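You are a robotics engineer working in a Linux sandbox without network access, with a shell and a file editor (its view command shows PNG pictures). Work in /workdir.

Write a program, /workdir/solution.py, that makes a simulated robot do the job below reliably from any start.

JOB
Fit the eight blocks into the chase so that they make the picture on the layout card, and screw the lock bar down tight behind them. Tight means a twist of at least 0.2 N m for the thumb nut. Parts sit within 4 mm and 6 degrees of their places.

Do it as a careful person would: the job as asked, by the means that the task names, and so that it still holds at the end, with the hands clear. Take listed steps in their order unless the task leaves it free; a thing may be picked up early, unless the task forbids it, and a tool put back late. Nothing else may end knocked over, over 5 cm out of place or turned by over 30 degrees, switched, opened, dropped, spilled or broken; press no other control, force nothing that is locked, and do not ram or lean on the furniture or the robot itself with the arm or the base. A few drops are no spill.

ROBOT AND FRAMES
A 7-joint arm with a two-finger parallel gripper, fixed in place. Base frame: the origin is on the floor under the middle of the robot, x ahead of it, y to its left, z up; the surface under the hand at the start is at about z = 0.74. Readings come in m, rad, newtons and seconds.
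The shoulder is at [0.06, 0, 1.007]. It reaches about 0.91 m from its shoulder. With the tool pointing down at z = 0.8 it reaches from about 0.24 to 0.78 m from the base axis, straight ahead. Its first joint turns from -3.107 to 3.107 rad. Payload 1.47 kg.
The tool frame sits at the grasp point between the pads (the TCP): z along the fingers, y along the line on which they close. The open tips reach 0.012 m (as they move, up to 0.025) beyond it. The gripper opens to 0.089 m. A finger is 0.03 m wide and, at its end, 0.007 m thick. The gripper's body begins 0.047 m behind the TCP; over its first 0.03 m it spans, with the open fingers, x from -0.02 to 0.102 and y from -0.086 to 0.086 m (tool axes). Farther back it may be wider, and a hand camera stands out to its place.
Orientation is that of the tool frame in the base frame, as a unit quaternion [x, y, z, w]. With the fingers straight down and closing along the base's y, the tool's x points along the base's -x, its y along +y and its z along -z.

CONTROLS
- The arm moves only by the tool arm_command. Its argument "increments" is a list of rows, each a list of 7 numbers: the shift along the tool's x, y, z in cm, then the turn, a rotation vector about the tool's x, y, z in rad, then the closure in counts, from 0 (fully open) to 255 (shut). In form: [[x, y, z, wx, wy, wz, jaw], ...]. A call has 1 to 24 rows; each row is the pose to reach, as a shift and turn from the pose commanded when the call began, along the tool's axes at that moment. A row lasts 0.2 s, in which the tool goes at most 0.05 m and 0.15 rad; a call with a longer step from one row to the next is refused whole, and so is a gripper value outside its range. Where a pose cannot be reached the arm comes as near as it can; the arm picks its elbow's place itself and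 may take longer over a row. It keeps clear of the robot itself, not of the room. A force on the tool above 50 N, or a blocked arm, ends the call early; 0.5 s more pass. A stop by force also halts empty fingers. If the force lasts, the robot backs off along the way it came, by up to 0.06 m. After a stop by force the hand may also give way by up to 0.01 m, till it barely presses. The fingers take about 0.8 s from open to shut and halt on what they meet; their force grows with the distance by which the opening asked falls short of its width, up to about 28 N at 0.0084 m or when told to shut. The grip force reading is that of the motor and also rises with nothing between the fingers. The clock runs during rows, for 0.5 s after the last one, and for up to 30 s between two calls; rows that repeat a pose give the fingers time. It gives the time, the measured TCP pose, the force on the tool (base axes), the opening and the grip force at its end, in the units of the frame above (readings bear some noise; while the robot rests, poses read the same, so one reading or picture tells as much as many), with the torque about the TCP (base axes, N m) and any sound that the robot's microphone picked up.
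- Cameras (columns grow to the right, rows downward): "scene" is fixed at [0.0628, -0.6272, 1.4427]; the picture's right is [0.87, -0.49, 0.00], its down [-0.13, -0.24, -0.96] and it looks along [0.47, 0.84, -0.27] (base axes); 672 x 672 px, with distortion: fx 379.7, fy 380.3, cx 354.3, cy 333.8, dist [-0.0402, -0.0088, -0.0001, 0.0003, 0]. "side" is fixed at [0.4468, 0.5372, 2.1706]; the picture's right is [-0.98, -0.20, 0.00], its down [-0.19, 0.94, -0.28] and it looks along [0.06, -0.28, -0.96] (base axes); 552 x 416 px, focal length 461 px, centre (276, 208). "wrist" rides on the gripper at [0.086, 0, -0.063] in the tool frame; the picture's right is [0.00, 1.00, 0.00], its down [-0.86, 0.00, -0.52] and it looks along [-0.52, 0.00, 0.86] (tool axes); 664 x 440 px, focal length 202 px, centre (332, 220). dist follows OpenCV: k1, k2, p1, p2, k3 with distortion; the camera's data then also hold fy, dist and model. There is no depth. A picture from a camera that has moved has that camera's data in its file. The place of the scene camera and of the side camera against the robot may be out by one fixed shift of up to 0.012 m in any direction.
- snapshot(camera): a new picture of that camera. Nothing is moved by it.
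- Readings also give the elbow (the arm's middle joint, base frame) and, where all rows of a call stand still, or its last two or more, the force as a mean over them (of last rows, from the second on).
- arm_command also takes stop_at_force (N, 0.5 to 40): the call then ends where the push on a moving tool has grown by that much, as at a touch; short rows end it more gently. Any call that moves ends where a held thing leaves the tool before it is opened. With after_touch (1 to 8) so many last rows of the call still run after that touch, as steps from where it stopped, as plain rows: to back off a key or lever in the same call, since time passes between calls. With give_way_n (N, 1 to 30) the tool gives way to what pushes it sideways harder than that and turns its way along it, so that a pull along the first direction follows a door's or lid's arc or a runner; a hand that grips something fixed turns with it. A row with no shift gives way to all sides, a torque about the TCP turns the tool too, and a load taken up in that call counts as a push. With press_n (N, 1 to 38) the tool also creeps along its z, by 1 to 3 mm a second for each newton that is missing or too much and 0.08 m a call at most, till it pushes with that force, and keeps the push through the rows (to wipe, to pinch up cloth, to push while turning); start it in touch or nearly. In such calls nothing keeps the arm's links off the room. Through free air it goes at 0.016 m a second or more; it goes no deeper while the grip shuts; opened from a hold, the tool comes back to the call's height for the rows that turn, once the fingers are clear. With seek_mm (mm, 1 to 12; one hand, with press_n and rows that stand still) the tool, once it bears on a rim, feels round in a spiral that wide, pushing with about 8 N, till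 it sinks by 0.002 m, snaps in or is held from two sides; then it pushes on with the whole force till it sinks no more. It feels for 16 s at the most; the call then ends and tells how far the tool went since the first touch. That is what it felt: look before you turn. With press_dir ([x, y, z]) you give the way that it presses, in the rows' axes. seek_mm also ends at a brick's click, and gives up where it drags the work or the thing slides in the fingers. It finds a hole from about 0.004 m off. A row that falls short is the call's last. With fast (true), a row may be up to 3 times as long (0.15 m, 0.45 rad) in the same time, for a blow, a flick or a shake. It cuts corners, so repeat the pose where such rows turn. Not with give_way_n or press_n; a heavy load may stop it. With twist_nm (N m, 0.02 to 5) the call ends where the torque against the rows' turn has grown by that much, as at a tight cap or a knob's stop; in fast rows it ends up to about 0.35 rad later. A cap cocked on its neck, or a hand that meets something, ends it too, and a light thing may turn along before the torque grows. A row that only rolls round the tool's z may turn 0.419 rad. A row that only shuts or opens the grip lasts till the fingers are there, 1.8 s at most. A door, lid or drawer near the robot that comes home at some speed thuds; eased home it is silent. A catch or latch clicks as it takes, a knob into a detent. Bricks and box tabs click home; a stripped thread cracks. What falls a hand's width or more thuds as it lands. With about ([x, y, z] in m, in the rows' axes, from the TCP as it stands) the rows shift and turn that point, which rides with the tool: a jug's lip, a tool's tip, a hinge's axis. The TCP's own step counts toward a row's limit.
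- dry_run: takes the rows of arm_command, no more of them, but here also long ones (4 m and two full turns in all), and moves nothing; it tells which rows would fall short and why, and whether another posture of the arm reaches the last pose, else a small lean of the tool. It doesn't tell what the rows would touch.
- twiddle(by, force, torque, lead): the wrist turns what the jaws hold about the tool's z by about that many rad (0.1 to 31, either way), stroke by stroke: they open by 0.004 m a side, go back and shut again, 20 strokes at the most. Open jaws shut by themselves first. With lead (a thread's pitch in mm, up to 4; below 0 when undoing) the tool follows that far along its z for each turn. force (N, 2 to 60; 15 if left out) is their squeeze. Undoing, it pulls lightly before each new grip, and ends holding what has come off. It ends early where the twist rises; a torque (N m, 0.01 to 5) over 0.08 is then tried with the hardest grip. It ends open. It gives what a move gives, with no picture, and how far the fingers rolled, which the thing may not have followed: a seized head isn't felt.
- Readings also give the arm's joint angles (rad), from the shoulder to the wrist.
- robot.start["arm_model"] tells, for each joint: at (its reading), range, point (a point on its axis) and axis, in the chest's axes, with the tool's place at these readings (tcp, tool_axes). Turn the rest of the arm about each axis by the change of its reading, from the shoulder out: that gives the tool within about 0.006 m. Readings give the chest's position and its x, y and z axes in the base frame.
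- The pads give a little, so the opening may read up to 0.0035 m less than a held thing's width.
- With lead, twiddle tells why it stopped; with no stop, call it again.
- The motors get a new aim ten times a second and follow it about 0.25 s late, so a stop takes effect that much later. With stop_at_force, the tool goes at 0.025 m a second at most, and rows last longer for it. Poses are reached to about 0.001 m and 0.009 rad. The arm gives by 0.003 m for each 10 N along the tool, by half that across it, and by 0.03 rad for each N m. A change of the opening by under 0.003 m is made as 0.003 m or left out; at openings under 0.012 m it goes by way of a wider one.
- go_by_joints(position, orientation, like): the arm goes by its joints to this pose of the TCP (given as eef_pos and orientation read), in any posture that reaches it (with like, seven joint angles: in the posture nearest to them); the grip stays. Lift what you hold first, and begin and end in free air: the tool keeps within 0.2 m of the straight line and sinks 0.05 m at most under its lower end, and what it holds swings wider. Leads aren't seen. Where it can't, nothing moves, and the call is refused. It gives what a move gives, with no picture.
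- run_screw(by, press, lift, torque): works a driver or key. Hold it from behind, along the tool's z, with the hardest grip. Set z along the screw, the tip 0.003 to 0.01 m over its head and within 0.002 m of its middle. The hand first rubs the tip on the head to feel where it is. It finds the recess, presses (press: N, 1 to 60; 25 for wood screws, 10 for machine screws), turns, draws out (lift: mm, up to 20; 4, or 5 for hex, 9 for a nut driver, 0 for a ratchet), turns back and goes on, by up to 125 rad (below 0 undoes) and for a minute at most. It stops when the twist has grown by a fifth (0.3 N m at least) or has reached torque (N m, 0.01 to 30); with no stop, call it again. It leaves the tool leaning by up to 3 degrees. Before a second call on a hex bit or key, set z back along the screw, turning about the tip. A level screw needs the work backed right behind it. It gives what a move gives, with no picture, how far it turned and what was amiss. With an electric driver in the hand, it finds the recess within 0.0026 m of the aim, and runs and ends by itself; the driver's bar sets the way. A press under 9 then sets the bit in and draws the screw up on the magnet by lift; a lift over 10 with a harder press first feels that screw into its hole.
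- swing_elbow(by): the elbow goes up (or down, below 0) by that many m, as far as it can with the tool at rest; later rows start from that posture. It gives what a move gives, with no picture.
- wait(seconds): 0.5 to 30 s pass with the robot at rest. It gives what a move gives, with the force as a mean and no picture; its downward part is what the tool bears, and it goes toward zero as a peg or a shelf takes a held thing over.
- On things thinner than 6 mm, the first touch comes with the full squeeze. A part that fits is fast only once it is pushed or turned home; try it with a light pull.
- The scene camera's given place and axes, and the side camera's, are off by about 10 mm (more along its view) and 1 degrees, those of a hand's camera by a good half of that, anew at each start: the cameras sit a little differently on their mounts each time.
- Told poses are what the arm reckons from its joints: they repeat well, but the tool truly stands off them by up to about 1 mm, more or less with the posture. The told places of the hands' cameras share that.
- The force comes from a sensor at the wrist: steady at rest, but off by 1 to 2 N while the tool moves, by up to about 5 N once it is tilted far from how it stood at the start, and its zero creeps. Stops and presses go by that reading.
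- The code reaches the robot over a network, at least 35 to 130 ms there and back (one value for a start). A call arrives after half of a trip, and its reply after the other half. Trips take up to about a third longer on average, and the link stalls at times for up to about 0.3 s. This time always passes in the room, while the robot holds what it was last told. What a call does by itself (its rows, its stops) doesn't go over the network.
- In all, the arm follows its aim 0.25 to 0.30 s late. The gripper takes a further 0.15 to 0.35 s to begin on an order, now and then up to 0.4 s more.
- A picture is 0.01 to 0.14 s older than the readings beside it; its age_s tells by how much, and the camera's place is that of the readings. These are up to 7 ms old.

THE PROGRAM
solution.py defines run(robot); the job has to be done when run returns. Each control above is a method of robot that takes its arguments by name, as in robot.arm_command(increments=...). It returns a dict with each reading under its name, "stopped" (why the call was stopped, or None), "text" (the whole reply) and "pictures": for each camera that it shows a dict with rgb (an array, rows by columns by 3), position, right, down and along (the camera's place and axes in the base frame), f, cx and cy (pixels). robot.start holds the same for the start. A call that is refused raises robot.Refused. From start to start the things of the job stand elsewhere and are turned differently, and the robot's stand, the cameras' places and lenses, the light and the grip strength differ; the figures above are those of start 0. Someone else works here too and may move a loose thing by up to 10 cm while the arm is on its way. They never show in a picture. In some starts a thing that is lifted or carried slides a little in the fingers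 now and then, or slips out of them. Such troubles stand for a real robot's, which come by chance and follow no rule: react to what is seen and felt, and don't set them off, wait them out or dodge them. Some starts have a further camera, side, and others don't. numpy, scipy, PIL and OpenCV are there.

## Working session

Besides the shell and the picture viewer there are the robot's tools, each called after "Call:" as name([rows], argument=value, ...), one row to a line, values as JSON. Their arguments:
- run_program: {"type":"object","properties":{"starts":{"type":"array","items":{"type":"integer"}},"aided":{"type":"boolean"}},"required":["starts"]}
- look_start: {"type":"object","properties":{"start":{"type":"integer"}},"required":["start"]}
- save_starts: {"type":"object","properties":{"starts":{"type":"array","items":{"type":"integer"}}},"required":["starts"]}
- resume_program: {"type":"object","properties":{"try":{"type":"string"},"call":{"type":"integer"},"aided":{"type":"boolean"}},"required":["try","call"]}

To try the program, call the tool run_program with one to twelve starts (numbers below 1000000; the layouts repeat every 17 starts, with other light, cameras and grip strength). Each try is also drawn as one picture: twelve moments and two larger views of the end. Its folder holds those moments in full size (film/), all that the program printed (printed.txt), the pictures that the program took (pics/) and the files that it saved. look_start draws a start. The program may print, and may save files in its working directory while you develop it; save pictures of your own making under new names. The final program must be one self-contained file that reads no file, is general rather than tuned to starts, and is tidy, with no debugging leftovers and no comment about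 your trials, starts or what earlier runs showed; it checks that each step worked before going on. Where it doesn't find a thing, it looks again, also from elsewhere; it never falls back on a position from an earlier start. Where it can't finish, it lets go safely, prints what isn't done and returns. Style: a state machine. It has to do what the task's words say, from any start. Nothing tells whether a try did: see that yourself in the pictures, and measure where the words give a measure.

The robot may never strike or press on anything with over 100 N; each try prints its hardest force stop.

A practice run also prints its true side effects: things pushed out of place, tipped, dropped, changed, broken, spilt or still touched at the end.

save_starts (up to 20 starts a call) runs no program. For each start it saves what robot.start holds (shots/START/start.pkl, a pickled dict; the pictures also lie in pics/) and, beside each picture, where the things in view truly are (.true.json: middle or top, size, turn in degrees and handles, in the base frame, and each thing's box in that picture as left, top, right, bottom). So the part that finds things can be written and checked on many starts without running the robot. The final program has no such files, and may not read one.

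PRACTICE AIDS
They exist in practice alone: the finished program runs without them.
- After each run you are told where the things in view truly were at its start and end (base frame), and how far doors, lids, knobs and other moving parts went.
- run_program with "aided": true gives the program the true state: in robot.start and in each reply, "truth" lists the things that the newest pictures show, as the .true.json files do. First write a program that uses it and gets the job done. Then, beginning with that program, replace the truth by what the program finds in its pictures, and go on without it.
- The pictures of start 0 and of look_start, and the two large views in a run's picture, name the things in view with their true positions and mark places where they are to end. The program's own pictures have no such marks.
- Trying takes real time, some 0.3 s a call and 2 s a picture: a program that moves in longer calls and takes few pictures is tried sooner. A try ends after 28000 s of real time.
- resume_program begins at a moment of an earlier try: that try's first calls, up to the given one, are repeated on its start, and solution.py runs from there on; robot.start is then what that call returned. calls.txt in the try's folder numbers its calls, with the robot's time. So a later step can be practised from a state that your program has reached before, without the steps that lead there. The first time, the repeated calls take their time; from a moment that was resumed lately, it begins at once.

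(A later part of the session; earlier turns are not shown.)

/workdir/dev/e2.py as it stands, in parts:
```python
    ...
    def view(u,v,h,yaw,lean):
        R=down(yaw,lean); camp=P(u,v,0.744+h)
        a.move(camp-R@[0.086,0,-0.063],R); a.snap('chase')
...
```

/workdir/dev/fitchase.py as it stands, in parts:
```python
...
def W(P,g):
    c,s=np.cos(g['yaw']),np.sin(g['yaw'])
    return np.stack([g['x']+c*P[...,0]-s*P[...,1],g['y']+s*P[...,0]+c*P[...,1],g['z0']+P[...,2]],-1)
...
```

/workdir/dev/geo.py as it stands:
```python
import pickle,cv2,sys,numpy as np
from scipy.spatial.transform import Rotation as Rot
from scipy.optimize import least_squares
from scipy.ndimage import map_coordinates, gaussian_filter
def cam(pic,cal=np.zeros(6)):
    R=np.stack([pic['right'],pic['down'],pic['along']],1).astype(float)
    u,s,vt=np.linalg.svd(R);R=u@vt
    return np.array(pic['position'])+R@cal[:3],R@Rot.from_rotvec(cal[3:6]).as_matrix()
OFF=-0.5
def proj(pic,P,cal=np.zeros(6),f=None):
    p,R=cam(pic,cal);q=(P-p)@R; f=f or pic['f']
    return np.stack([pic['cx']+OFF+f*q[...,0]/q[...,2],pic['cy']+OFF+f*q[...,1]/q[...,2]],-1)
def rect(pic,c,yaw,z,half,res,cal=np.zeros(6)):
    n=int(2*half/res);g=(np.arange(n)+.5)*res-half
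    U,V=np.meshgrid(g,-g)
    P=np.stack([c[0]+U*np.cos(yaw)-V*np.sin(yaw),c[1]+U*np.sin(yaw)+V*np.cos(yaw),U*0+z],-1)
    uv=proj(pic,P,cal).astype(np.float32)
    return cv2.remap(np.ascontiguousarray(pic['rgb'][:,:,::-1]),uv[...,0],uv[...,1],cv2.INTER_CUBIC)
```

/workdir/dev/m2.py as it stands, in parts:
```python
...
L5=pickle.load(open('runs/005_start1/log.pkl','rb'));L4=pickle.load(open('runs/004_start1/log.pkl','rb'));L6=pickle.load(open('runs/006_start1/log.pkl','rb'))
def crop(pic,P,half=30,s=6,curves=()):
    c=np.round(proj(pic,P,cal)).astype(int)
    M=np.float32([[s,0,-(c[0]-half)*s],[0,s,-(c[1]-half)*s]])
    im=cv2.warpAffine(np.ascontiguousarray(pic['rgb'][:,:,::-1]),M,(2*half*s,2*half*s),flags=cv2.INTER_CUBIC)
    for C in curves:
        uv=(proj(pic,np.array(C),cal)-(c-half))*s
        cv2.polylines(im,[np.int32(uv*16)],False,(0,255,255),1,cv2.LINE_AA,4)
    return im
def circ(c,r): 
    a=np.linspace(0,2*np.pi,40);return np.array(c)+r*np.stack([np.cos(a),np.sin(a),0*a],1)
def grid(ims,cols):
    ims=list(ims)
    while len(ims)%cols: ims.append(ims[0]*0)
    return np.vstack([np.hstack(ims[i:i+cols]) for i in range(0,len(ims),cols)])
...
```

View /workdir/view/a.png

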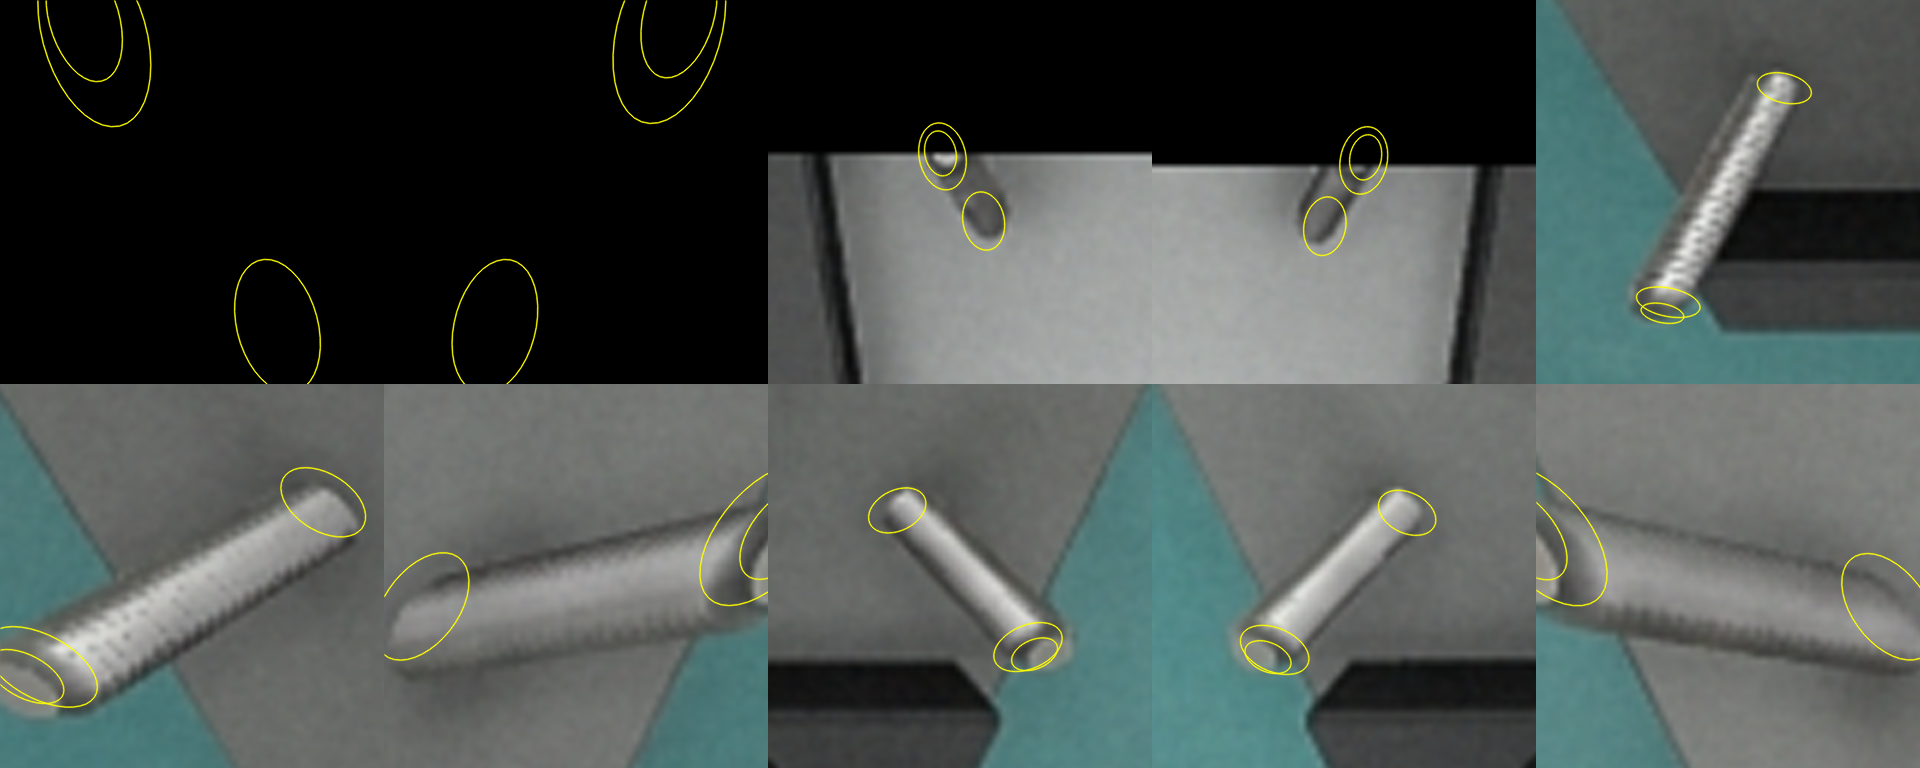

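```bash
cd /workdir; mkdir -p src; cat > src/10_head.py <<'E'
"""Fit eight printing blocks into a chase and screw the lock bar down behind them.

Lengths are in metres and poses are 4 x 4 matrices. The chase frame has its origin on the
floor of the chase, at the middle of the closed end; y runs to the open end and z up.
"""
from dataclasses import dataclass, field

import cv2
import numpy as np
from scipy.ndimage import gaussian_filter1d
from scipy.optimize import least_squares
from scipy.spatial.transform import Rotation

MM = 0.001


# --------------------------------------------------------------------------- poses

def shift(x=0.0, y=0.0, z=0.0, yaw=0.0):
    c, s = np.cos(yaw), np.sin(yaw)
    return np.array([[c, -s, 0, x], [s, c, 0, y], [0, 0, 1, z], [0, 0, 0, 1.0]])


def rigid(axes, origin):
    pose = np.eye(4)
    pose[:3, :3], pose[:3, 3] = axes, origin
    return pose


def nudge(six):
    """The pose made of a shift and a rotation vector."""
    return rigid(cv2.Rodrigues(np.array(six[3:6], float))[0], six[:3])


def six_of(pose):
    return np.r_[pose[:3, 3], Rotation.from_matrix(pose[:3, :3]).as_rotvec()]


def inverse(pose):
    return rigid(pose[:3, :3].T, -pose[:3, :3].T @ pose[:3, 3])


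def carry(pose, points):
    return np.asarray(points) @ pose[:3, :3].T + pose[:3, 3]


def yaw_of(pose):
    return np.arctan2(pose[1, 0], pose[0, 0])


def tilt_of(pose):
    return np.arccos(np.clip(pose[2, 2], -1, 1))


def wrap(angle):
    return (angle + np.pi) % (2 * np.pi) - np.pi


def raised(pose, by):
    return shift(z=by) @ pose


def at_height(pose, z):
    return raised(pose, z - pose[2, 3])


def apart(a, b):
    """Level distance between two poses."""
    return np.linalg.norm(a[:2, 3] - b[:2, 3])


def hand(x, y, z, heading, lean=0.0):
    """Tool pose with the fingers down and the camera looking along the heading.

    A positive lean swings the finger tips along the heading.
    """
    return shift(x, y, z, heading) @ nudge([0, 0, 0, 0, -lean, 0]) @ np.diag([-1.0, 1, -1, 1])


def corners(box):
    return np.array([[x, y, z] for x in box[0] for y in box[1] for z in box[2]], float)


def box_distance(points, box):
    """Distance of points from a box ((x0, x1), (y0, y1), (z0, z1)); below 0 inside it."""
    box = np.asarray(box)
    out = np.maximum(box[:, 0] - points, points - box[:, 1])
    return np.linalg.norm(np.maximum(out, 0), axis=-1) + np.minimum(out.max(-1), 0)


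def mm_box(x, y, z):
    return np.array([x, y, z], float) * MM

E
cat > dev/m3.py <<'E'
import sys;sys.path.insert(0,'dev')
from m2 import *
ims=[]
for l in [L5[14],L5[25],L5[6],L5[13],L4[5],L4[2]]:
    for s in(-1,1):
        c=np.array([s*.045,.1532,0])
        cur=[W(circ(c,.003),g),W(circ(c+[0,0,.024],.002),g),W(circ(c+[0,0,.023],.003),g)]
        ims.append(crop(l['pic'],W(c+[0,0,.014],g),32,5,cur))
a=grid(ims,6)
# bar and nut, rectified
ims=[rect(L6[i]['pic'],[.53,-.41],np.radians(139),.750,.08,.00025,cal) for i in (27,29)]+[rect(L4[12]['pic'],[.53,-.41],np.radians(139),.750,.08,.00025,cal)]
cv2.imwrite('view/a.png',np.vstack([a,np.hstack(ims)]))
E
python3 dev/m3.py
```

```text
(no output)
```

View /workdir/view/a.png

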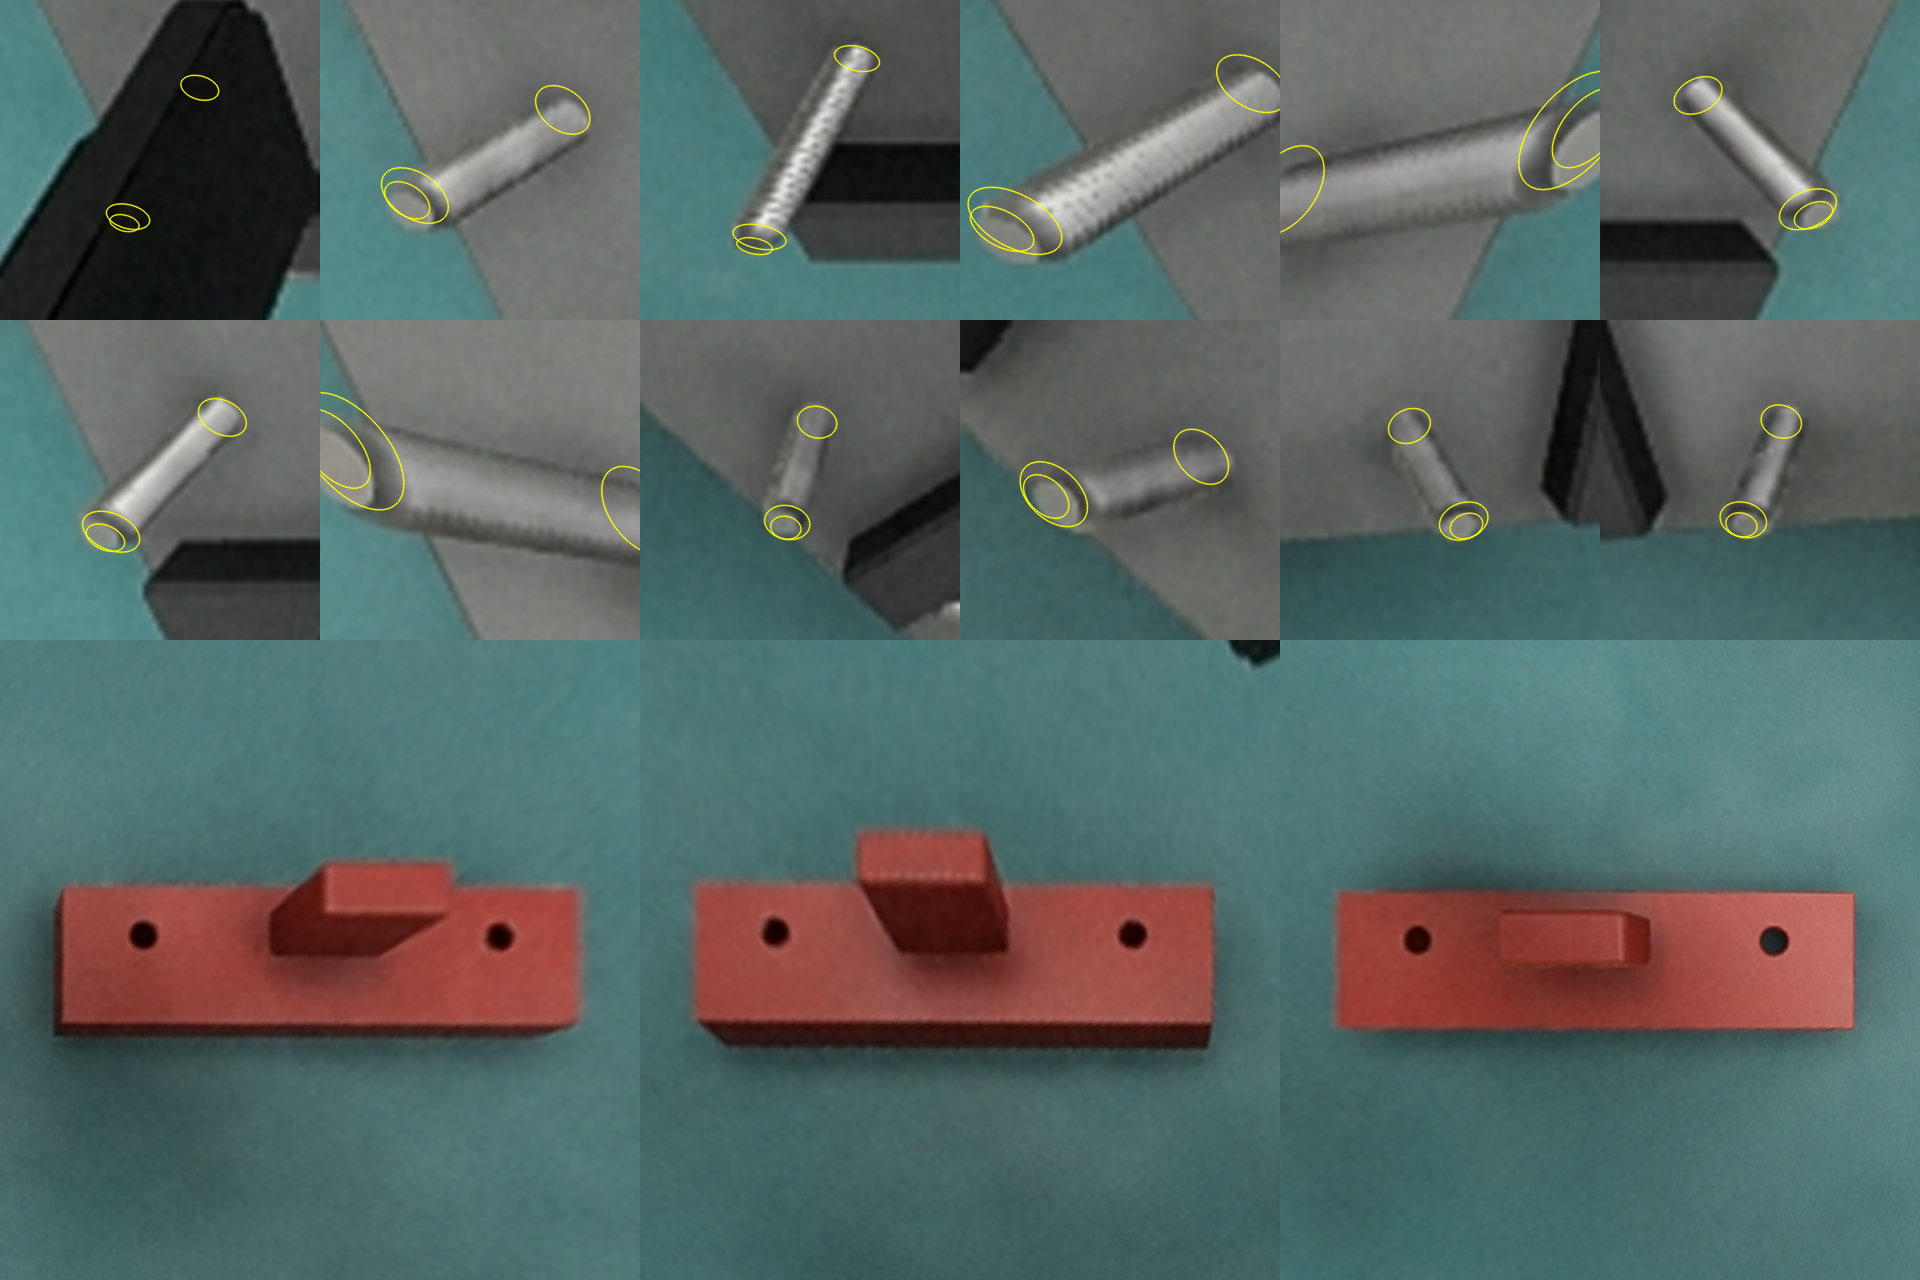

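```bash
cd /workdir; cat > dev/m4.py <<'E'
import sys;sys.path.insert(0,'dev')
from m2 import *
def plane(pic,o,a,b,na,nb,res):
    A,B=np.meshgrid((np.arange(na)+.5)*res,(np.arange(nb)+.5)*res)
    P=o+A[...,None]*a+B[...,None]*b
    uv=proj(pic,P,cal).astype(np.float32)
    return cv2.remap(np.ascontiguousarray(pic['rgb'][:,:,::-1]),uv[...,0],uv[...,1],cv2.INTER_CUBIC)
def gr(im,step):
    im=im.copy()
    for k in range(0,im.shape[0],step): im[k,::3]=(0,255,255)
    for k in range(0,im.shape[1],step): im[::3,k]=(0,255,255)
    return im
l=L5[14];R=l['R'];p=l['p']
f=plane(l['pic'],p+R@[-.03,-.0444,-.05],R[:,0],R[:,2],600,700,.0001);f=(255*(f/255.)**.5).astype(np.uint8)
l=L5[24];R=l['R'];p=l['p']
f2=plane(l['pic'],p+R@[.012,-.03,-.04],R[:,1],R[:,2],600,700,.0001);f2=(255*(f2/255.)**.5).astype(np.uint8)
l=L6[16];R=l['R'];p=l['p']
n=plane(l['pic'],p+R@[0,-.03,-.01],R[:,1],R[:,2],600,700,.0001)
a=np.hstack([gr(f,100),gr(f2,100),gr(n,100)])
ims=[]
for l,c in [(L6[11],[.354,.487]),(L6[13],[.354,.487]),(L6[10],[.354,.487]),(L4[26],[.354,.487]),(L6[14],[.354,.487])]:
    pic=l['pic']
    # centre on hole
    uv=np.round(proj(pic,np.r_[c,.763],cal)).astype(int);w=pic['rgb'][uv[1]-8:uv[1]+9,uv[0]-8:uv[0]+9,0].astype(float)
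    m=np.clip(60-w,0,None);yy,xx=np.mgrid[-8:9,-8:9];h=uv+[(m*xx).sum()/m.sum(),(m*yy).sum()/m.sum()]
    c=least_squares(lambda x:proj(pic,np.r_[x,.763],cal)-h,c).x;print(c)
    cur=[circ(np.r_[c,.74+z],r) for z,r in[(0,.007),(.011,.013),(.023,.012),(.023,.003)]]
    ims.append(crop(pic,np.r_[c,.753],36,5,cur))
cv2.imwrite('view/a.png',np.vstack([a,np.hstack(ims)]))
for l in L5[14:20]: print(np.round(l['R'].T@(l['pic']['position']-l['p']),5),np.round(l['R'].T@l['pic']['along'],4))
E
python3 dev/m4.py
```

```text
[0.35467775 0.48722925]
[0.35422113 0.48643735]
[0.35480927 0.48718473]
[0.35421564 0.4872296 ]
[0.35440663 0.48714626]
[ 0.08589  0.00016 -0.06318] [-5.156e-01 -8.000e-04  8.568e-01]
[ 0.08589  0.00016 -0.06318] [-5.156e-01 -8.000e-04  8.568e-01]
[ 0.08589  0.00016 -0.06318] [-5.156e-01 -8.000e-04  8.568e-01]
[ 0.08579  0.00015 -0.06318] [-5.156e-01 -8.000e-04  8.568e-01]
[ 0.08589  0.00016 -0.06318] [-5.156e-01 -8.000e-04  8.568e-01]
[ 0.08589  0.00016 -0.06318] [-5.156e-01 -8.000e-04  8.568e-01]
```

View /workdir/view/a.png

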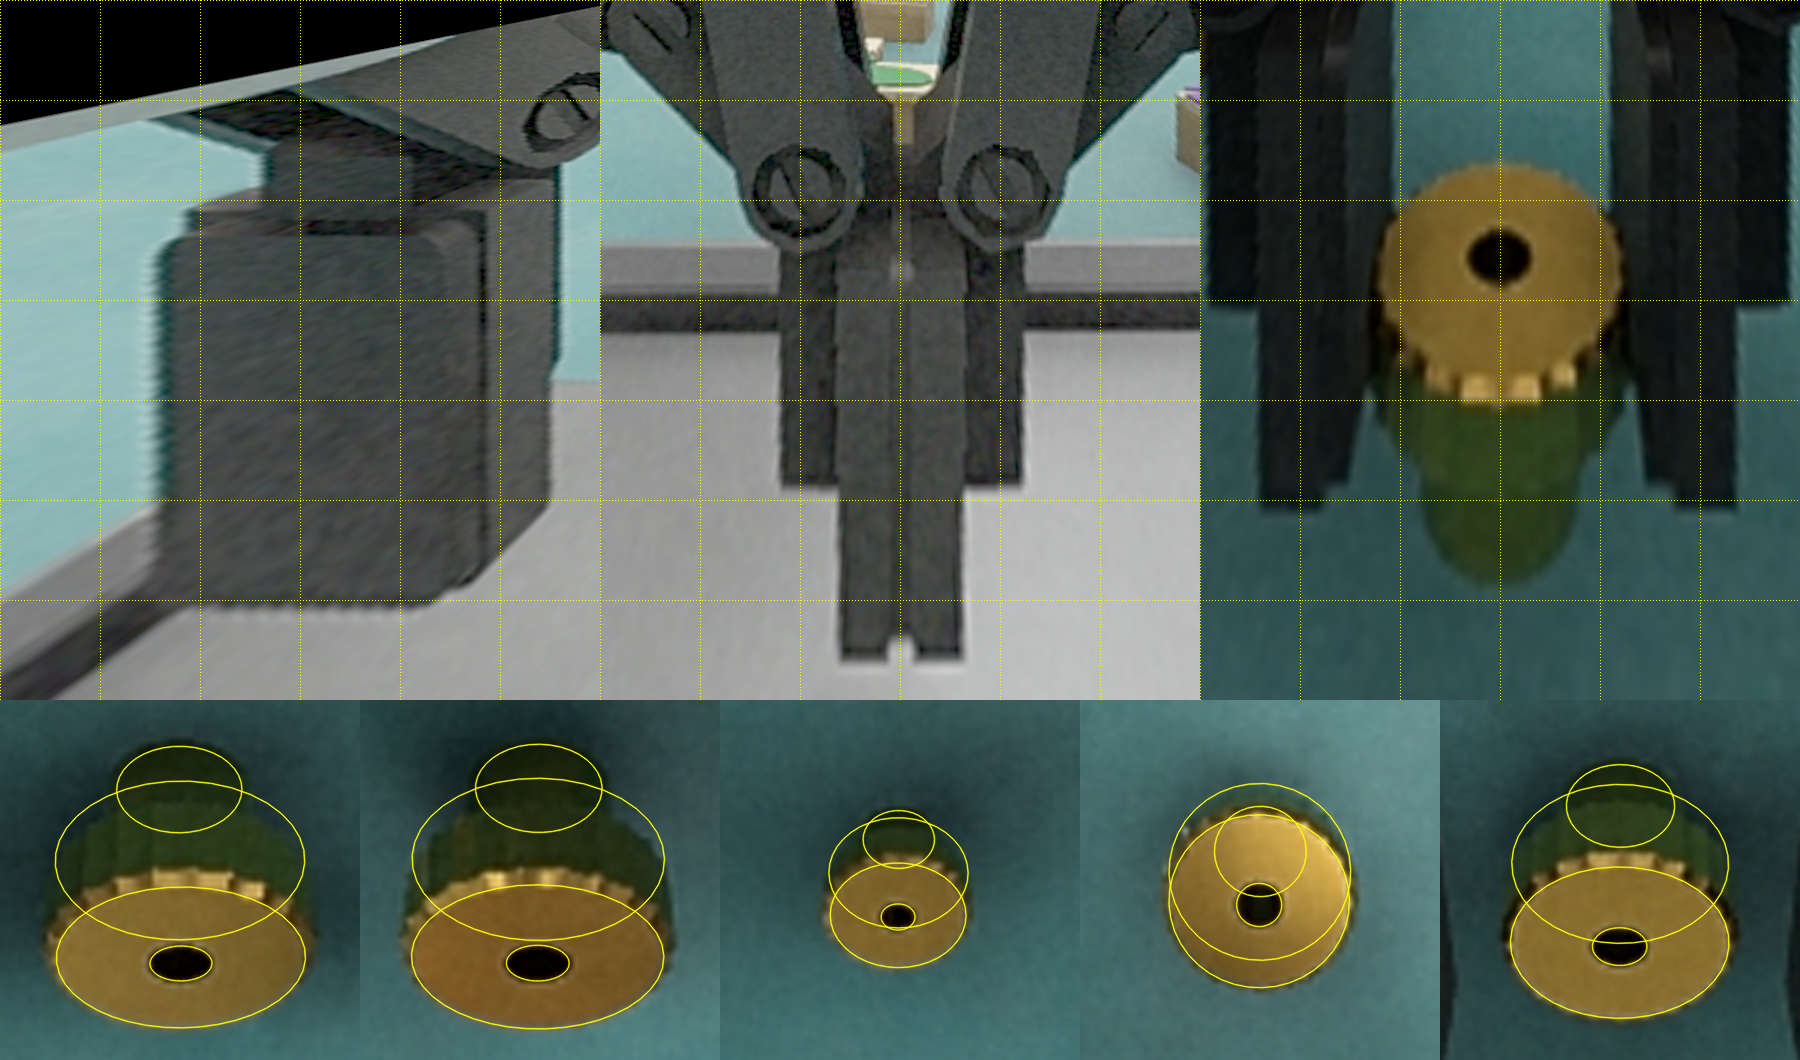

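```bash
cd /workdir; cat > src/20_things.py <<'E'

# --------------------------------------------------------------------------- the things

CELL = 26 * MM
UNDERSIZE = 0.2 * MM
BLOCK_TOP = 22 * MM
RELIEF_TOP = 23.5 * MM
BAR_TOP = 12 * MM
NUT_TOP = 23 * MM
PLATE = 10 * MM
WALL_TOP = 10 * MM
INNER = 65.6 * MM
STUD_TOP = 24 * MM
STUDS = (np.array([-44, 153.2]) * MM, np.array([44, 153.2]) * MM)
THREAD_PITCH_MM = 1.0

CHASE_BOXES = [mm_box((-99.5, 99.5), (-15.8, 173), (-10, 2)),
               mm_box((-79.6, -65.6), (-14, 165), (0, 10)),
               mm_box((65.6, 79.6), (-14, 165), (0, 10)),
               mm_box((-79.6, 79.6), (-14, 0), (0, 10)),
               mm_box((-47, -41), (150, 156.4), (0, 24)),
               mm_box((41, 47), (150, 156.4), (0, 24))]

# The forme as the layout card draws it, with the lock bar at the top.
LAYOUT = ("HHHQQ",
          "HZZQQ",
          "ZZBBB",
          "LLLBC",
          "SSTCC")

# Channels (weights of red, green and blue) that drop where an edge is crossed outward.
WARMTH = np.array([1.0, 0.0, -1.0])
BRASS = np.array([1.3, 0.0, -0.6])
UNTEAL = np.array([1.0, -0.5, -0.5])
DARKNESS = -np.ones(3) / 3


@dataclass(eq=False)
class Part:
    """A loose part. Its own frame has the origin under it and the chase's axes when home."""
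    name: str
    kind: str
    home: np.ndarray
    boxes: list
    sides: list = field(default_factory=list)
    top: float = 0.0
    pose: np.ndarray = None
    fitted: bool = False
    tries: int = 0


def make_block(letter, name):
    cells = {(col, 4 - row) for row, line in enumerate(LAYOUT)
             for col, mark in enumerate(line) if mark == letter}
    middle = (np.min(list(cells), 0) + np.max(list(cells), 0)) / 2
    boxes, sides = [], []
    for cell in sorted(cells):
        centre = (cell - middle) * CELL
        box = np.array([centre[0] + CELL * np.array([-0.5, 0.5]),
                        centre[1] + CELL * np.array([-0.5, 0.5]), [0, BLOCK_TOP]])
        for axis, sign in ((0, -1), (0, 1), (1, -1), (1, 1)):
            normal = np.eye(2)[axis] * sign
            if tuple(cell + normal.astype(int)) not in cells:
                box[axis, (sign + 1) // 2] -= sign * UNDERSIZE
                sides.append((centre + normal * (CELL / 2 - UNDERSIZE), normal, CELL))
        boxes.append(box)
    home = shift((middle[0] - 2) * CELL, (middle[1] + 0.5) * CELL)
    return Part(name, "block", home, boxes, sides, BLOCK_TOP)


def make_bar():
    sides = [(np.array(middle) * MM, np.array(normal, float), length * MM)
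             for middle, normal, length in (((0, 12), (0, 1), 128), ((0, -22), (0, -1), 128),
                                            ((64, -5), (1, 0), 34), ((-64, -5), (-1, 0), 34))]
    boxes = [mm_box((-64, 64), (-22, 12), (0, 12)), mm_box((-15, 15), (-6, 6), (12, 34))]
    return Part("lock bar", "bar", shift(0, STUDS[0][1]), boxes, sides, BAR_TOP)


def make_nut(name, stud):
    boxes = [mm_box((-12, 12), (-12, 12), (13, 23)), mm_box((-7, 7), (-7, 7), (0, 13))]
    return Part(name, "nut", shift(*stud, BAR_TOP), boxes, [], NUT_TOP)


def make_parts():
    """All the parts, in the order in which they go in."""
    names = (("S", "short block"), ("T", "small square block"), ("C", "corner block"),
             ("L", "long block"), ("B", "branch block"), ("Z", "zigzag block"),
             ("Q", "large square block"), ("H", "hook block"))
    return ([make_block(*entry) for entry in names]
            + [make_bar(), make_nut("left thumb nut", STUDS[0]),
               make_nut("right thumb nut", STUDS[1])])


# --------------------------------------------------------------------------- the gripper

FULL_GAP = 0.0888


def tip_reach(gap):
    """How far the finger tips stand beyond the TCP: the fingers swing on parallel links."""
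    return np.sqrt(0.055 ** 2 - (gap / 2 - 0.009) ** 2) - 0.0299


def finger_boxes(gap):
    tip, boxes = tip_reach(gap), []
    for side in (-1, 1):
        for thick, start, end in ((0.007, 0.018, 0.0), (0.013, 0.045, 0.017), (0.04, 0.08, 0.04)):
            across = sorted([side * gap / 2, side * (gap / 2 + thick)])
            boxes.append(np.array([[-0.0155, 0.0155], across, [tip - start, tip - end]]))
    return boxes

E
cat > src/30_view.py <<'E'

# --------------------------------------------------------------------------- pictures

class Eye:
    """What is learnt about the hand camera: its error on the mount and its colour balance."""

    def __init__(self):
        self.mount = np.eye(4)
        self.gains = np.ones(3, np.float32)


class View:
    """A picture of the hand camera, with the tool pose and finger gap it was taken at."""

    def __init__(self, picture, tool, gap, eye):
        axes = np.stack([picture["right"], picture["down"], picture["along"]], 1)
        self.told = rigid(Rotation.from_matrix(axes).as_matrix(), picture["position"])
        self.raw = np.ascontiguousarray(picture["rgb"], np.float32)
        self.focal = picture["f"]
        self.centre = np.array([picture["cx"], picture["cy"]]) - 0.5
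        self.size = np.array(self.raw.shape[1::-1])
        self.tool, self.gap, self.eye = tool, gap, eye
        self.fingers = self.cover([(tool, finger_boxes(gap))])
        self.fingers[int(0.86 * self.size[1]):] = 1

    @property
    def pose(self):
        return self.told @ self.eye.mount

    def project(self, points, pose=None):
        """Pixels of base-frame points; those behind the camera land far outside."""
        local = carry(inverse(self.pose if pose is None else pose), points)
        depth = local[..., 2:]
        pixels = self.centre + self.focal * local[..., :2] / np.maximum(depth, 0.005)
        return np.where(depth > 0.005, pixels, -4000.0)

    def cover(self, bodies):
        """Mask of the pixels that the boxes of some (pose, boxes) pairs fill."""
        mask = np.zeros(self.raw.shape[:2], np.uint8)
        for pose, boxes in bodies:
            for box in boxes:
                pixels = self.project(carry(pose, corners(box)))
                if np.abs(pixels).max() < 3000:
                    hull = cv2.convexHull(np.int32(np.round(pixels * 8)))
                    cv2.fillConvexPoly(mask, hull, 1, shift=3)
        return mask

    def masked(self, mask, pixels):
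        """Whether pixels lie under a mask or off the picture."""
        inside = np.all((pixels > 2) & (pixels < self.size - 3), -1)
        index = np.where(inside[..., None], pixels + 0.5, 0).astype(int)
        return ~inside | (mask[index[..., 1], index[..., 0]] > 0)

    def colours(self, pixels):
        grid = np.float32(pixels)
        return self.eye.gains * cv2.remap(self.raw, grid[..., 0], grid[..., 1], cv2.INTER_LINEAR,
                                          borderMode=cv2.BORDER_REPLICATE)

    def plan(self, plane, half, step):
        """A plane seen from straight above (rows run along its y), and where it is in view."""
        count = int(round(half / step))
        x, y = np.meshgrid(*[np.arange(-count, count + 1) * step] * 2)
        pixels = self.project(carry(plane, np.stack([x, y, 0 * x], -1)))
        wide = cv2.dilate(self.fingers, np.ones((7, 7), np.uint8))
        return self.colours(pixels), ~self.masked(wide, pixels)


# --------------------------------------------------------------------------- fitting edges
# A mark is a point on a thing's outline: its place, the outline's direction, the outward
# direction, and the colour channel that drops outward; twelve numbers in a row.

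def line_marks(start, end, outward, channel, spacing=2 * MM):
    start, end = np.asarray(start, float), np.asarray(end, float)
    length = np.linalg.norm(end - start)
    along = np.linspace(0, 1, max(2, int(length / spacing)))[:, None]
    rest = np.r_[(end - start) / length, outward, channel]
    return np.hstack([start + along * (end - start), np.tile(rest, (len(along), 1))])


def ring_marks(centre, radius, outward, channel, count):
    angle = np.arange(count) * 2 * np.pi / count
    radial = np.stack([np.cos(angle), np.sin(angle), 0 * angle], 1)
    return np.hstack([centre + radius * radial, np.cross([0, 0, 1], radial), outward * radial,
                      np.tile(channel, (count, 1))])


def chase_marks(eye):
    """The edges of the chase that stand out when seen from a point in its frame."""
    x, y = eye[:2] / MM
    lines = []
    for s in (-1, 1):
        if s * x < 95:
            lines.append(((s * 99.4, -10, 0), (s * 99.4, 168, 0), (s, 0, 0), UNTEAL))
        z = 10 if s * x < 79.4 else 0
        lines.append(((s * 79.4, 15, z), (s * 79.4, 145, z), (s, 0, 0), DARKNESS))
        if s * x < 62:
            lines.append(((s * 65.8, 8, 0), (s * 65.8, 160, 0), (-s, 0, 0), DARKNESS))
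    if y > 3:
        lines.append(((-60, -0.2, 0), (60, -0.2, 0), (0, 1, 0), DARKNESS))
    if y > 60:
        lines.append(((-60, -13.7, 10), (60, -13.7, 10), (0, -1, 0), UNTEAL))
    if y < 168:
        lines.append(((-35, 173, 0), (35, 173, 0), (0, 1, 0), UNTEAL))
    return np.vstack([line_marks(np.array(a) * MM, np.array(b) * MM, out, channel, 4 * MM)
                      for a, b, out, channel in lines])


def part_marks(part, eye):
    """A part's silhouette and holes, seen from a point in its frame."""
    if part.kind == "nut":
        top = np.array([0, 0, NUT_TOP])
        rim = ring_marks(top, 12.1 * MM, 1, BRASS, 48)
        far = rim[:, 6:9] @ (eye - top) < -0.3 * np.linalg.norm(eye[:2])
        rim = rim[far] if np.linalg.norm(eye[:2]) > 0.015 else rim
        return np.vstack([rim, ring_marks(top, 3 * MM, -1, BRASS, 24)])
    marks = []
    for middle, normal, length in part.sides:
        z = 0.0 if (eye[:2] - middle) @ normal > 0 else part.top
        half = np.array([-normal[1], normal[0]]) * (length / 2 - 1.5 * MM)
        marks.append(line_marks(np.r_[middle - half, z], np.r_[middle + half, z],
                                np.r_[normal, 0], WARMTH))
    if part.kind == "bar":
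        marks += [ring_marks(np.array([stud[0], 0, BAR_TOP]), 3.5 * MM, -1, WARMTH, 16)
                  for stud in STUDS]
    return np.vstack(marks)


@dataclass
class Trace:
    """Where the marks of a thing were found in one view."""
    view: View
    points: np.ndarray
    pixels: np.ndarray
    normals: np.ndarray
    sought: int

    def misses(self, pose, camera=None):
        seen = self.view.project(carry(pose, self.points), camera)
        return np.sum((seen - self.pixels) * self.normals, 1)


def trace_marks(view, pose, marks, reach, hidden, backed=None):
    """Look across each mark for its edge.

    Marks are left out whose inside is in the mask hidden or whose outside is in backed.
    """
    pixels = view.project(carry(pose, marks[:, :3]))
    along = view.project(carry(pose, marks[:, :3] + 1e-4 * marks[:, 3:6])) - pixels
    outward = view.project(carry(pose, marks[:, :3] + 1e-4 * marks[:, 6:9])) - pixels
    along /= np.linalg.norm(along, axis=1, keepdims=True) + 1e-12
    normals = along[:, ::-1] * [-1, 1]
    normals *= np.sign(np.sum(normals * outward, 1, keepdims=True))
    keep = ~view.masked(hidden, pixels - 3 * normals)
    if backed is not None:
        keep &= ~view.masked(backed, pixels + 2.5 * normals)
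    marks, pixels, normals, along = marks[keep], pixels[keep], normals[keep], along[keep]
    if not len(marks):
        return Trace(view, np.zeros((0, 3)), pixels, normals, 0)
    offsets = np.arange(-reach - 2, reach + 2.01, 0.25)
    across = pixels[:, None] + offsets[None, :, None] * normals[:, None]
    profile = sum(view.colours(across + side * along[:, None]) for side in (-0.8, 0, 0.8)) / 3
    drop = -4 * gaussian_filter1d(np.einsum("nkc,nc->nk", profile, marks[:, 9:]), 2.6, order=1)
    best = 8 + np.argmax((drop * np.exp(-0.5 * (offsets / (1.3 * reach)) ** 2))[:, 8:-8], 1)
    rows = np.arange(len(best))
    for _ in range(3):
        best += (drop[rows, best + 1] > drop[rows, best]).astype(int)
        best -= (drop[rows, best - 1] > drop[rows, best]).astype(int)
    before, peak, after = drop[rows, best - 1], drop[rows, best], drop[rows, best + 1]
    vertex = np.clip(0.5 * (before - after) / np.minimum(before - 2 * peak + after, -1e-6), -1, 1)
    found = pixels + (offsets[best] + 0.25 * vertex)[:, None] * normals
    clear = peak > 3.0
    return Trace(view, marks[clear, :3], found[clear], normals[clear], len(marks))


def robust_fit(misses, start, spread, scale):
    """Minimise edge misses in pixels; spread is how far each unknown is expected from 0."""
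    x, spread = np.array(start, float), np.asarray(spread, float)
    for _ in range(8):
        miss = misses(x)
        slopes = np.stack([(misses(x + 1e-5 * unit) - miss) / 1e-5 for unit in np.eye(len(x))], 1)
        weight = 1 / (1 + (miss / scale) ** 2) ** 2
        step = np.linalg.solve(slopes.T @ (slopes * weight[:, None]) + np.diag(spread ** -2),
                               slopes.T @ (miss * weight) + x / spread ** 2)
        x -= step
        if np.abs(step).max() < 1e-5:
            break
    return x


def fit_outline(view, posed, spread, marks_of, boxes=(), blockers=(), reaches=(5, 3, 1.5)):
    """Fit posed(x) to the picture. Gives the pose and the share of its outline that agrees."""
    x = np.zeros(len(spread))
    others = view.cover(blockers)
    for reach in reaches:
        pose = posed(x)
        marks = marks_of(carry(inverse(pose), view.pose[:3, 3]))
        own = view.cover([(pose, boxes)]) if len(boxes) else 0 * others
        holes = np.einsum("nc,nc->n", marks[:, :2], marks[:, 6:8]) < -0.03
        del holes
        trace = trace_marks(view, pose, marks, reach, view.fingers | others, own | others)
        if len(trace.points) < 10:
            return pose, 0.0
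        x = robust_fit(lambda y: trace.misses(posed(y)), x, spread, 0.5 * reach)
    return posed(x), np.sum(np.abs(trace.misses(posed(x))) < 0.7) / trace.sought
E
```

```text
(no output)
```

```bash
cd /workdir; ls -la . src dev runs view | head -120; cat src/10_head.py
```

```text
.:
total 44
drwxr-xr-x  9 agent agent 4096 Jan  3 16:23 .
drwxr-xr-x 22 root  root  4096 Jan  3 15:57 ..
drwxr-xr-x  2 agent agent 4096 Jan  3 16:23 dev
drwxr-xr-x  2 agent agent 4096 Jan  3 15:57 pics
drwxr-xr-x  7 agent agent 4096 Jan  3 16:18 runs
drwxr-xr-x 19 agent agent 4096 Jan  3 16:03 shots
-rw-r--r--  1 agent agent 5551 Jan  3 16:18 solution.py
drwxr-xr-x  2 agent agent 4096 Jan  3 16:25 src
drwxr-xr-x  3 agent agent 4096 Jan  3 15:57 start0
drwxr-xr-x  2 agent agent 4096 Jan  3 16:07 view

dev:
total 60
drwxr-xr-x 2 agent agent 4096 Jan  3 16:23 .
drwxr-xr-x 9 agent agent 4096 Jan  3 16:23 ..
-rw-r--r-- 1 agent agent 3509 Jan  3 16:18 base.py
-rw-r--r-- 1 agent agent 1602 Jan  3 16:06 e1.py
-rw-r--r-- 1 agent agent 1873 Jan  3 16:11 e2.py
-rw-r--r-- 1 agent agent 2042 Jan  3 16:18 e3.py
-rw-r--r-- 1 agent agent 5258 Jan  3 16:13 fitchase.py
-rw-r--r-- 1 agent agent  569 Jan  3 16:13 g1.pkl
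-rw-r--r-- 1 agent agent  962 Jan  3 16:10 geo.py
-rw-r--r-- 1 agent agent 1361 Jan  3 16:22 m2.py
-rw-r--r-- 1 agent agent  573 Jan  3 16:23 m3.py
-rw-r--r-- 1 agent agent 1679 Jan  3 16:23 m4.py
-rw-r--r-- 1 agent agent 1101 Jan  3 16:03 mont.py
-rw-r--r-- 1 agent agent  530 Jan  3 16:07 sheet.py

runs:
total 28
drwxr-xr-x 7 agent agent 4096 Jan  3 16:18 .
drwxr-xr-x 9 agent agent 4096 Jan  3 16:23 ..
drwxr-xr-x 3 agent agent 4096 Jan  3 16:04 002_start3
drwxr-xr-x 4 agent agent 4096 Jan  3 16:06 003_start1
drwxr-xr-x 4 agent agent 4096 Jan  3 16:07 004_start1
drwxr-xr-x 4 agent agent 4096 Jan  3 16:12 005_start1
drwxr-xr-x 4 agent agent 4096 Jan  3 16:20 006_start1

src:
total 32
drwxr-xr-x 2 agent agent 4096 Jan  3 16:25 .
drwxr-xr-x 9 agent agent 4096 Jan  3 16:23 ..
-rw-r--r-- 1 agent agent 2441 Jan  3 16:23 10_head.py
-rw-r--r-- 1 agent agent 4166 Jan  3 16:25 20_things.py
-rw-r--r-- 1 agent agent 9595 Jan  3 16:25 30_view.py

view:
total 23056
drwxr-xr-x 2 agent agent    4096 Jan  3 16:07 .
drwxr-xr-x 9 agent agent    4096 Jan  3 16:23 ..
-rw-r--r-- 1 agent agent 1763392 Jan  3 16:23 a.png
-rw-r--r-- 1 agent agent 2147672 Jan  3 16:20 b.png
-rw-r--r-- 1 agent agent 3348383 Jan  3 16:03 m_scene0.png
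-rw-r--r-- 1 agent agent 2772226 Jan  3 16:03 m_scene1.png
-rw-r--r-- 1 agent agent 3457139 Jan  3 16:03 m_side0.png
-rw-r--r-- 1 agent agent 3081886 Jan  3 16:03 m_side1.png
-rw-r--r-- 1 agent agent 3719035 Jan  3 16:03 m_wrist0.png
-rw-r--r-- 1 agent agent 3295713 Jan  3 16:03 m_wrist1.png
"""Fit eight printing blocks into a chase and screw the lock bar down behind them.

Lengths are in metres and poses are 4 x 4 matrices. The chase frame has its origin on the
floor of the chase, at the middle of the closed end; y runs to the open end and z up.
"""
from dataclasses import dataclass, field

import cv2
import numpy as np
from scipy.ndimage import gaussian_filter1d
from scipy.optimize import least_squares
from scipy.spatial.transform import Rotation

MM = 0.001


# --------------------------------------------------------------------------- poses

def shift(x=0.0, y=0.0, z=0.0, yaw=0.0):
    c, s = np.cos(yaw), np.sin(yaw)
    return np.array([[c, -s, 0, x], [s, c, 0, y], [0, 0, 1, z], [0, 0, 0, 1.0]])


def rigid(axes, origin):
    pose = np.eye(4)
    pose[:3, :3], pose[:3, 3] = axes, origin
    return pose


def nudge(six):
    """The pose made of a shift and a rotation vector."""
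    return rigid(cv2.Rodrigues(np.array(six[3:6], float))[0], six[:3])


def six_of(pose):
    return np.r_[pose[:3, 3], Rotation.from_matrix(pose[:3, :3]).as_rotvec()]


def inverse(pose):
    return rigid(pose[:3, :3].T, -pose[:3, :3].T @ pose[:3, 3])


def carry(pose, points):
    return np.asarray(points) @ pose[:3, :3].T + pose[:3, 3]


def yaw_of(pose):
    return np.arctan2(pose[1, 0], pose[0, 0])


def tilt_of(pose):
    return np.arccos(np.clip(pose[2, 2], -1, 1))


def wrap(angle):
    return (angle + np.pi) % (2 * np.pi) - np.pi


def raised(pose, by):
    return shift(z=by) @ pose


def at_height(pose, z):
    return raised(pose, z - pose[2, 3])


def apart(a, b):
    """Level distance between two poses."""
    return np.linalg.norm(a[:2, 3] - b[:2, 3])


def hand(x, y, z, heading, lean=0.0):
    """Tool pose with the fingers down and the camera looking along the heading.

    A positive lean swings the finger tips along the heading.
    """
    return shift(x, y, z, heading) @ nudge([0, 0, 0, 0, -lean, 0]) @ np.diag([-1.0, 1, -1, 1])


def corners(box):
    return np.array([[x, y, z] for x in box[0] for y in box[1] for z in box[2]], float)


def box_distance(points, box):
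    """Distance of points from a box ((x0, x1), (y0, y1), (z0, z1)); below 0 inside it."""
    box = np.asarray(box)
    out = np.maximum(box[:, 0] - points, points - box[:, 1])
    return np.linalg.norm(np.maximum(out, 0), axis=-1) + np.minimum(out.max(-1), 0)


def mm_box(x, y, z):
    return np.array([x, y, z], float) * MM
```

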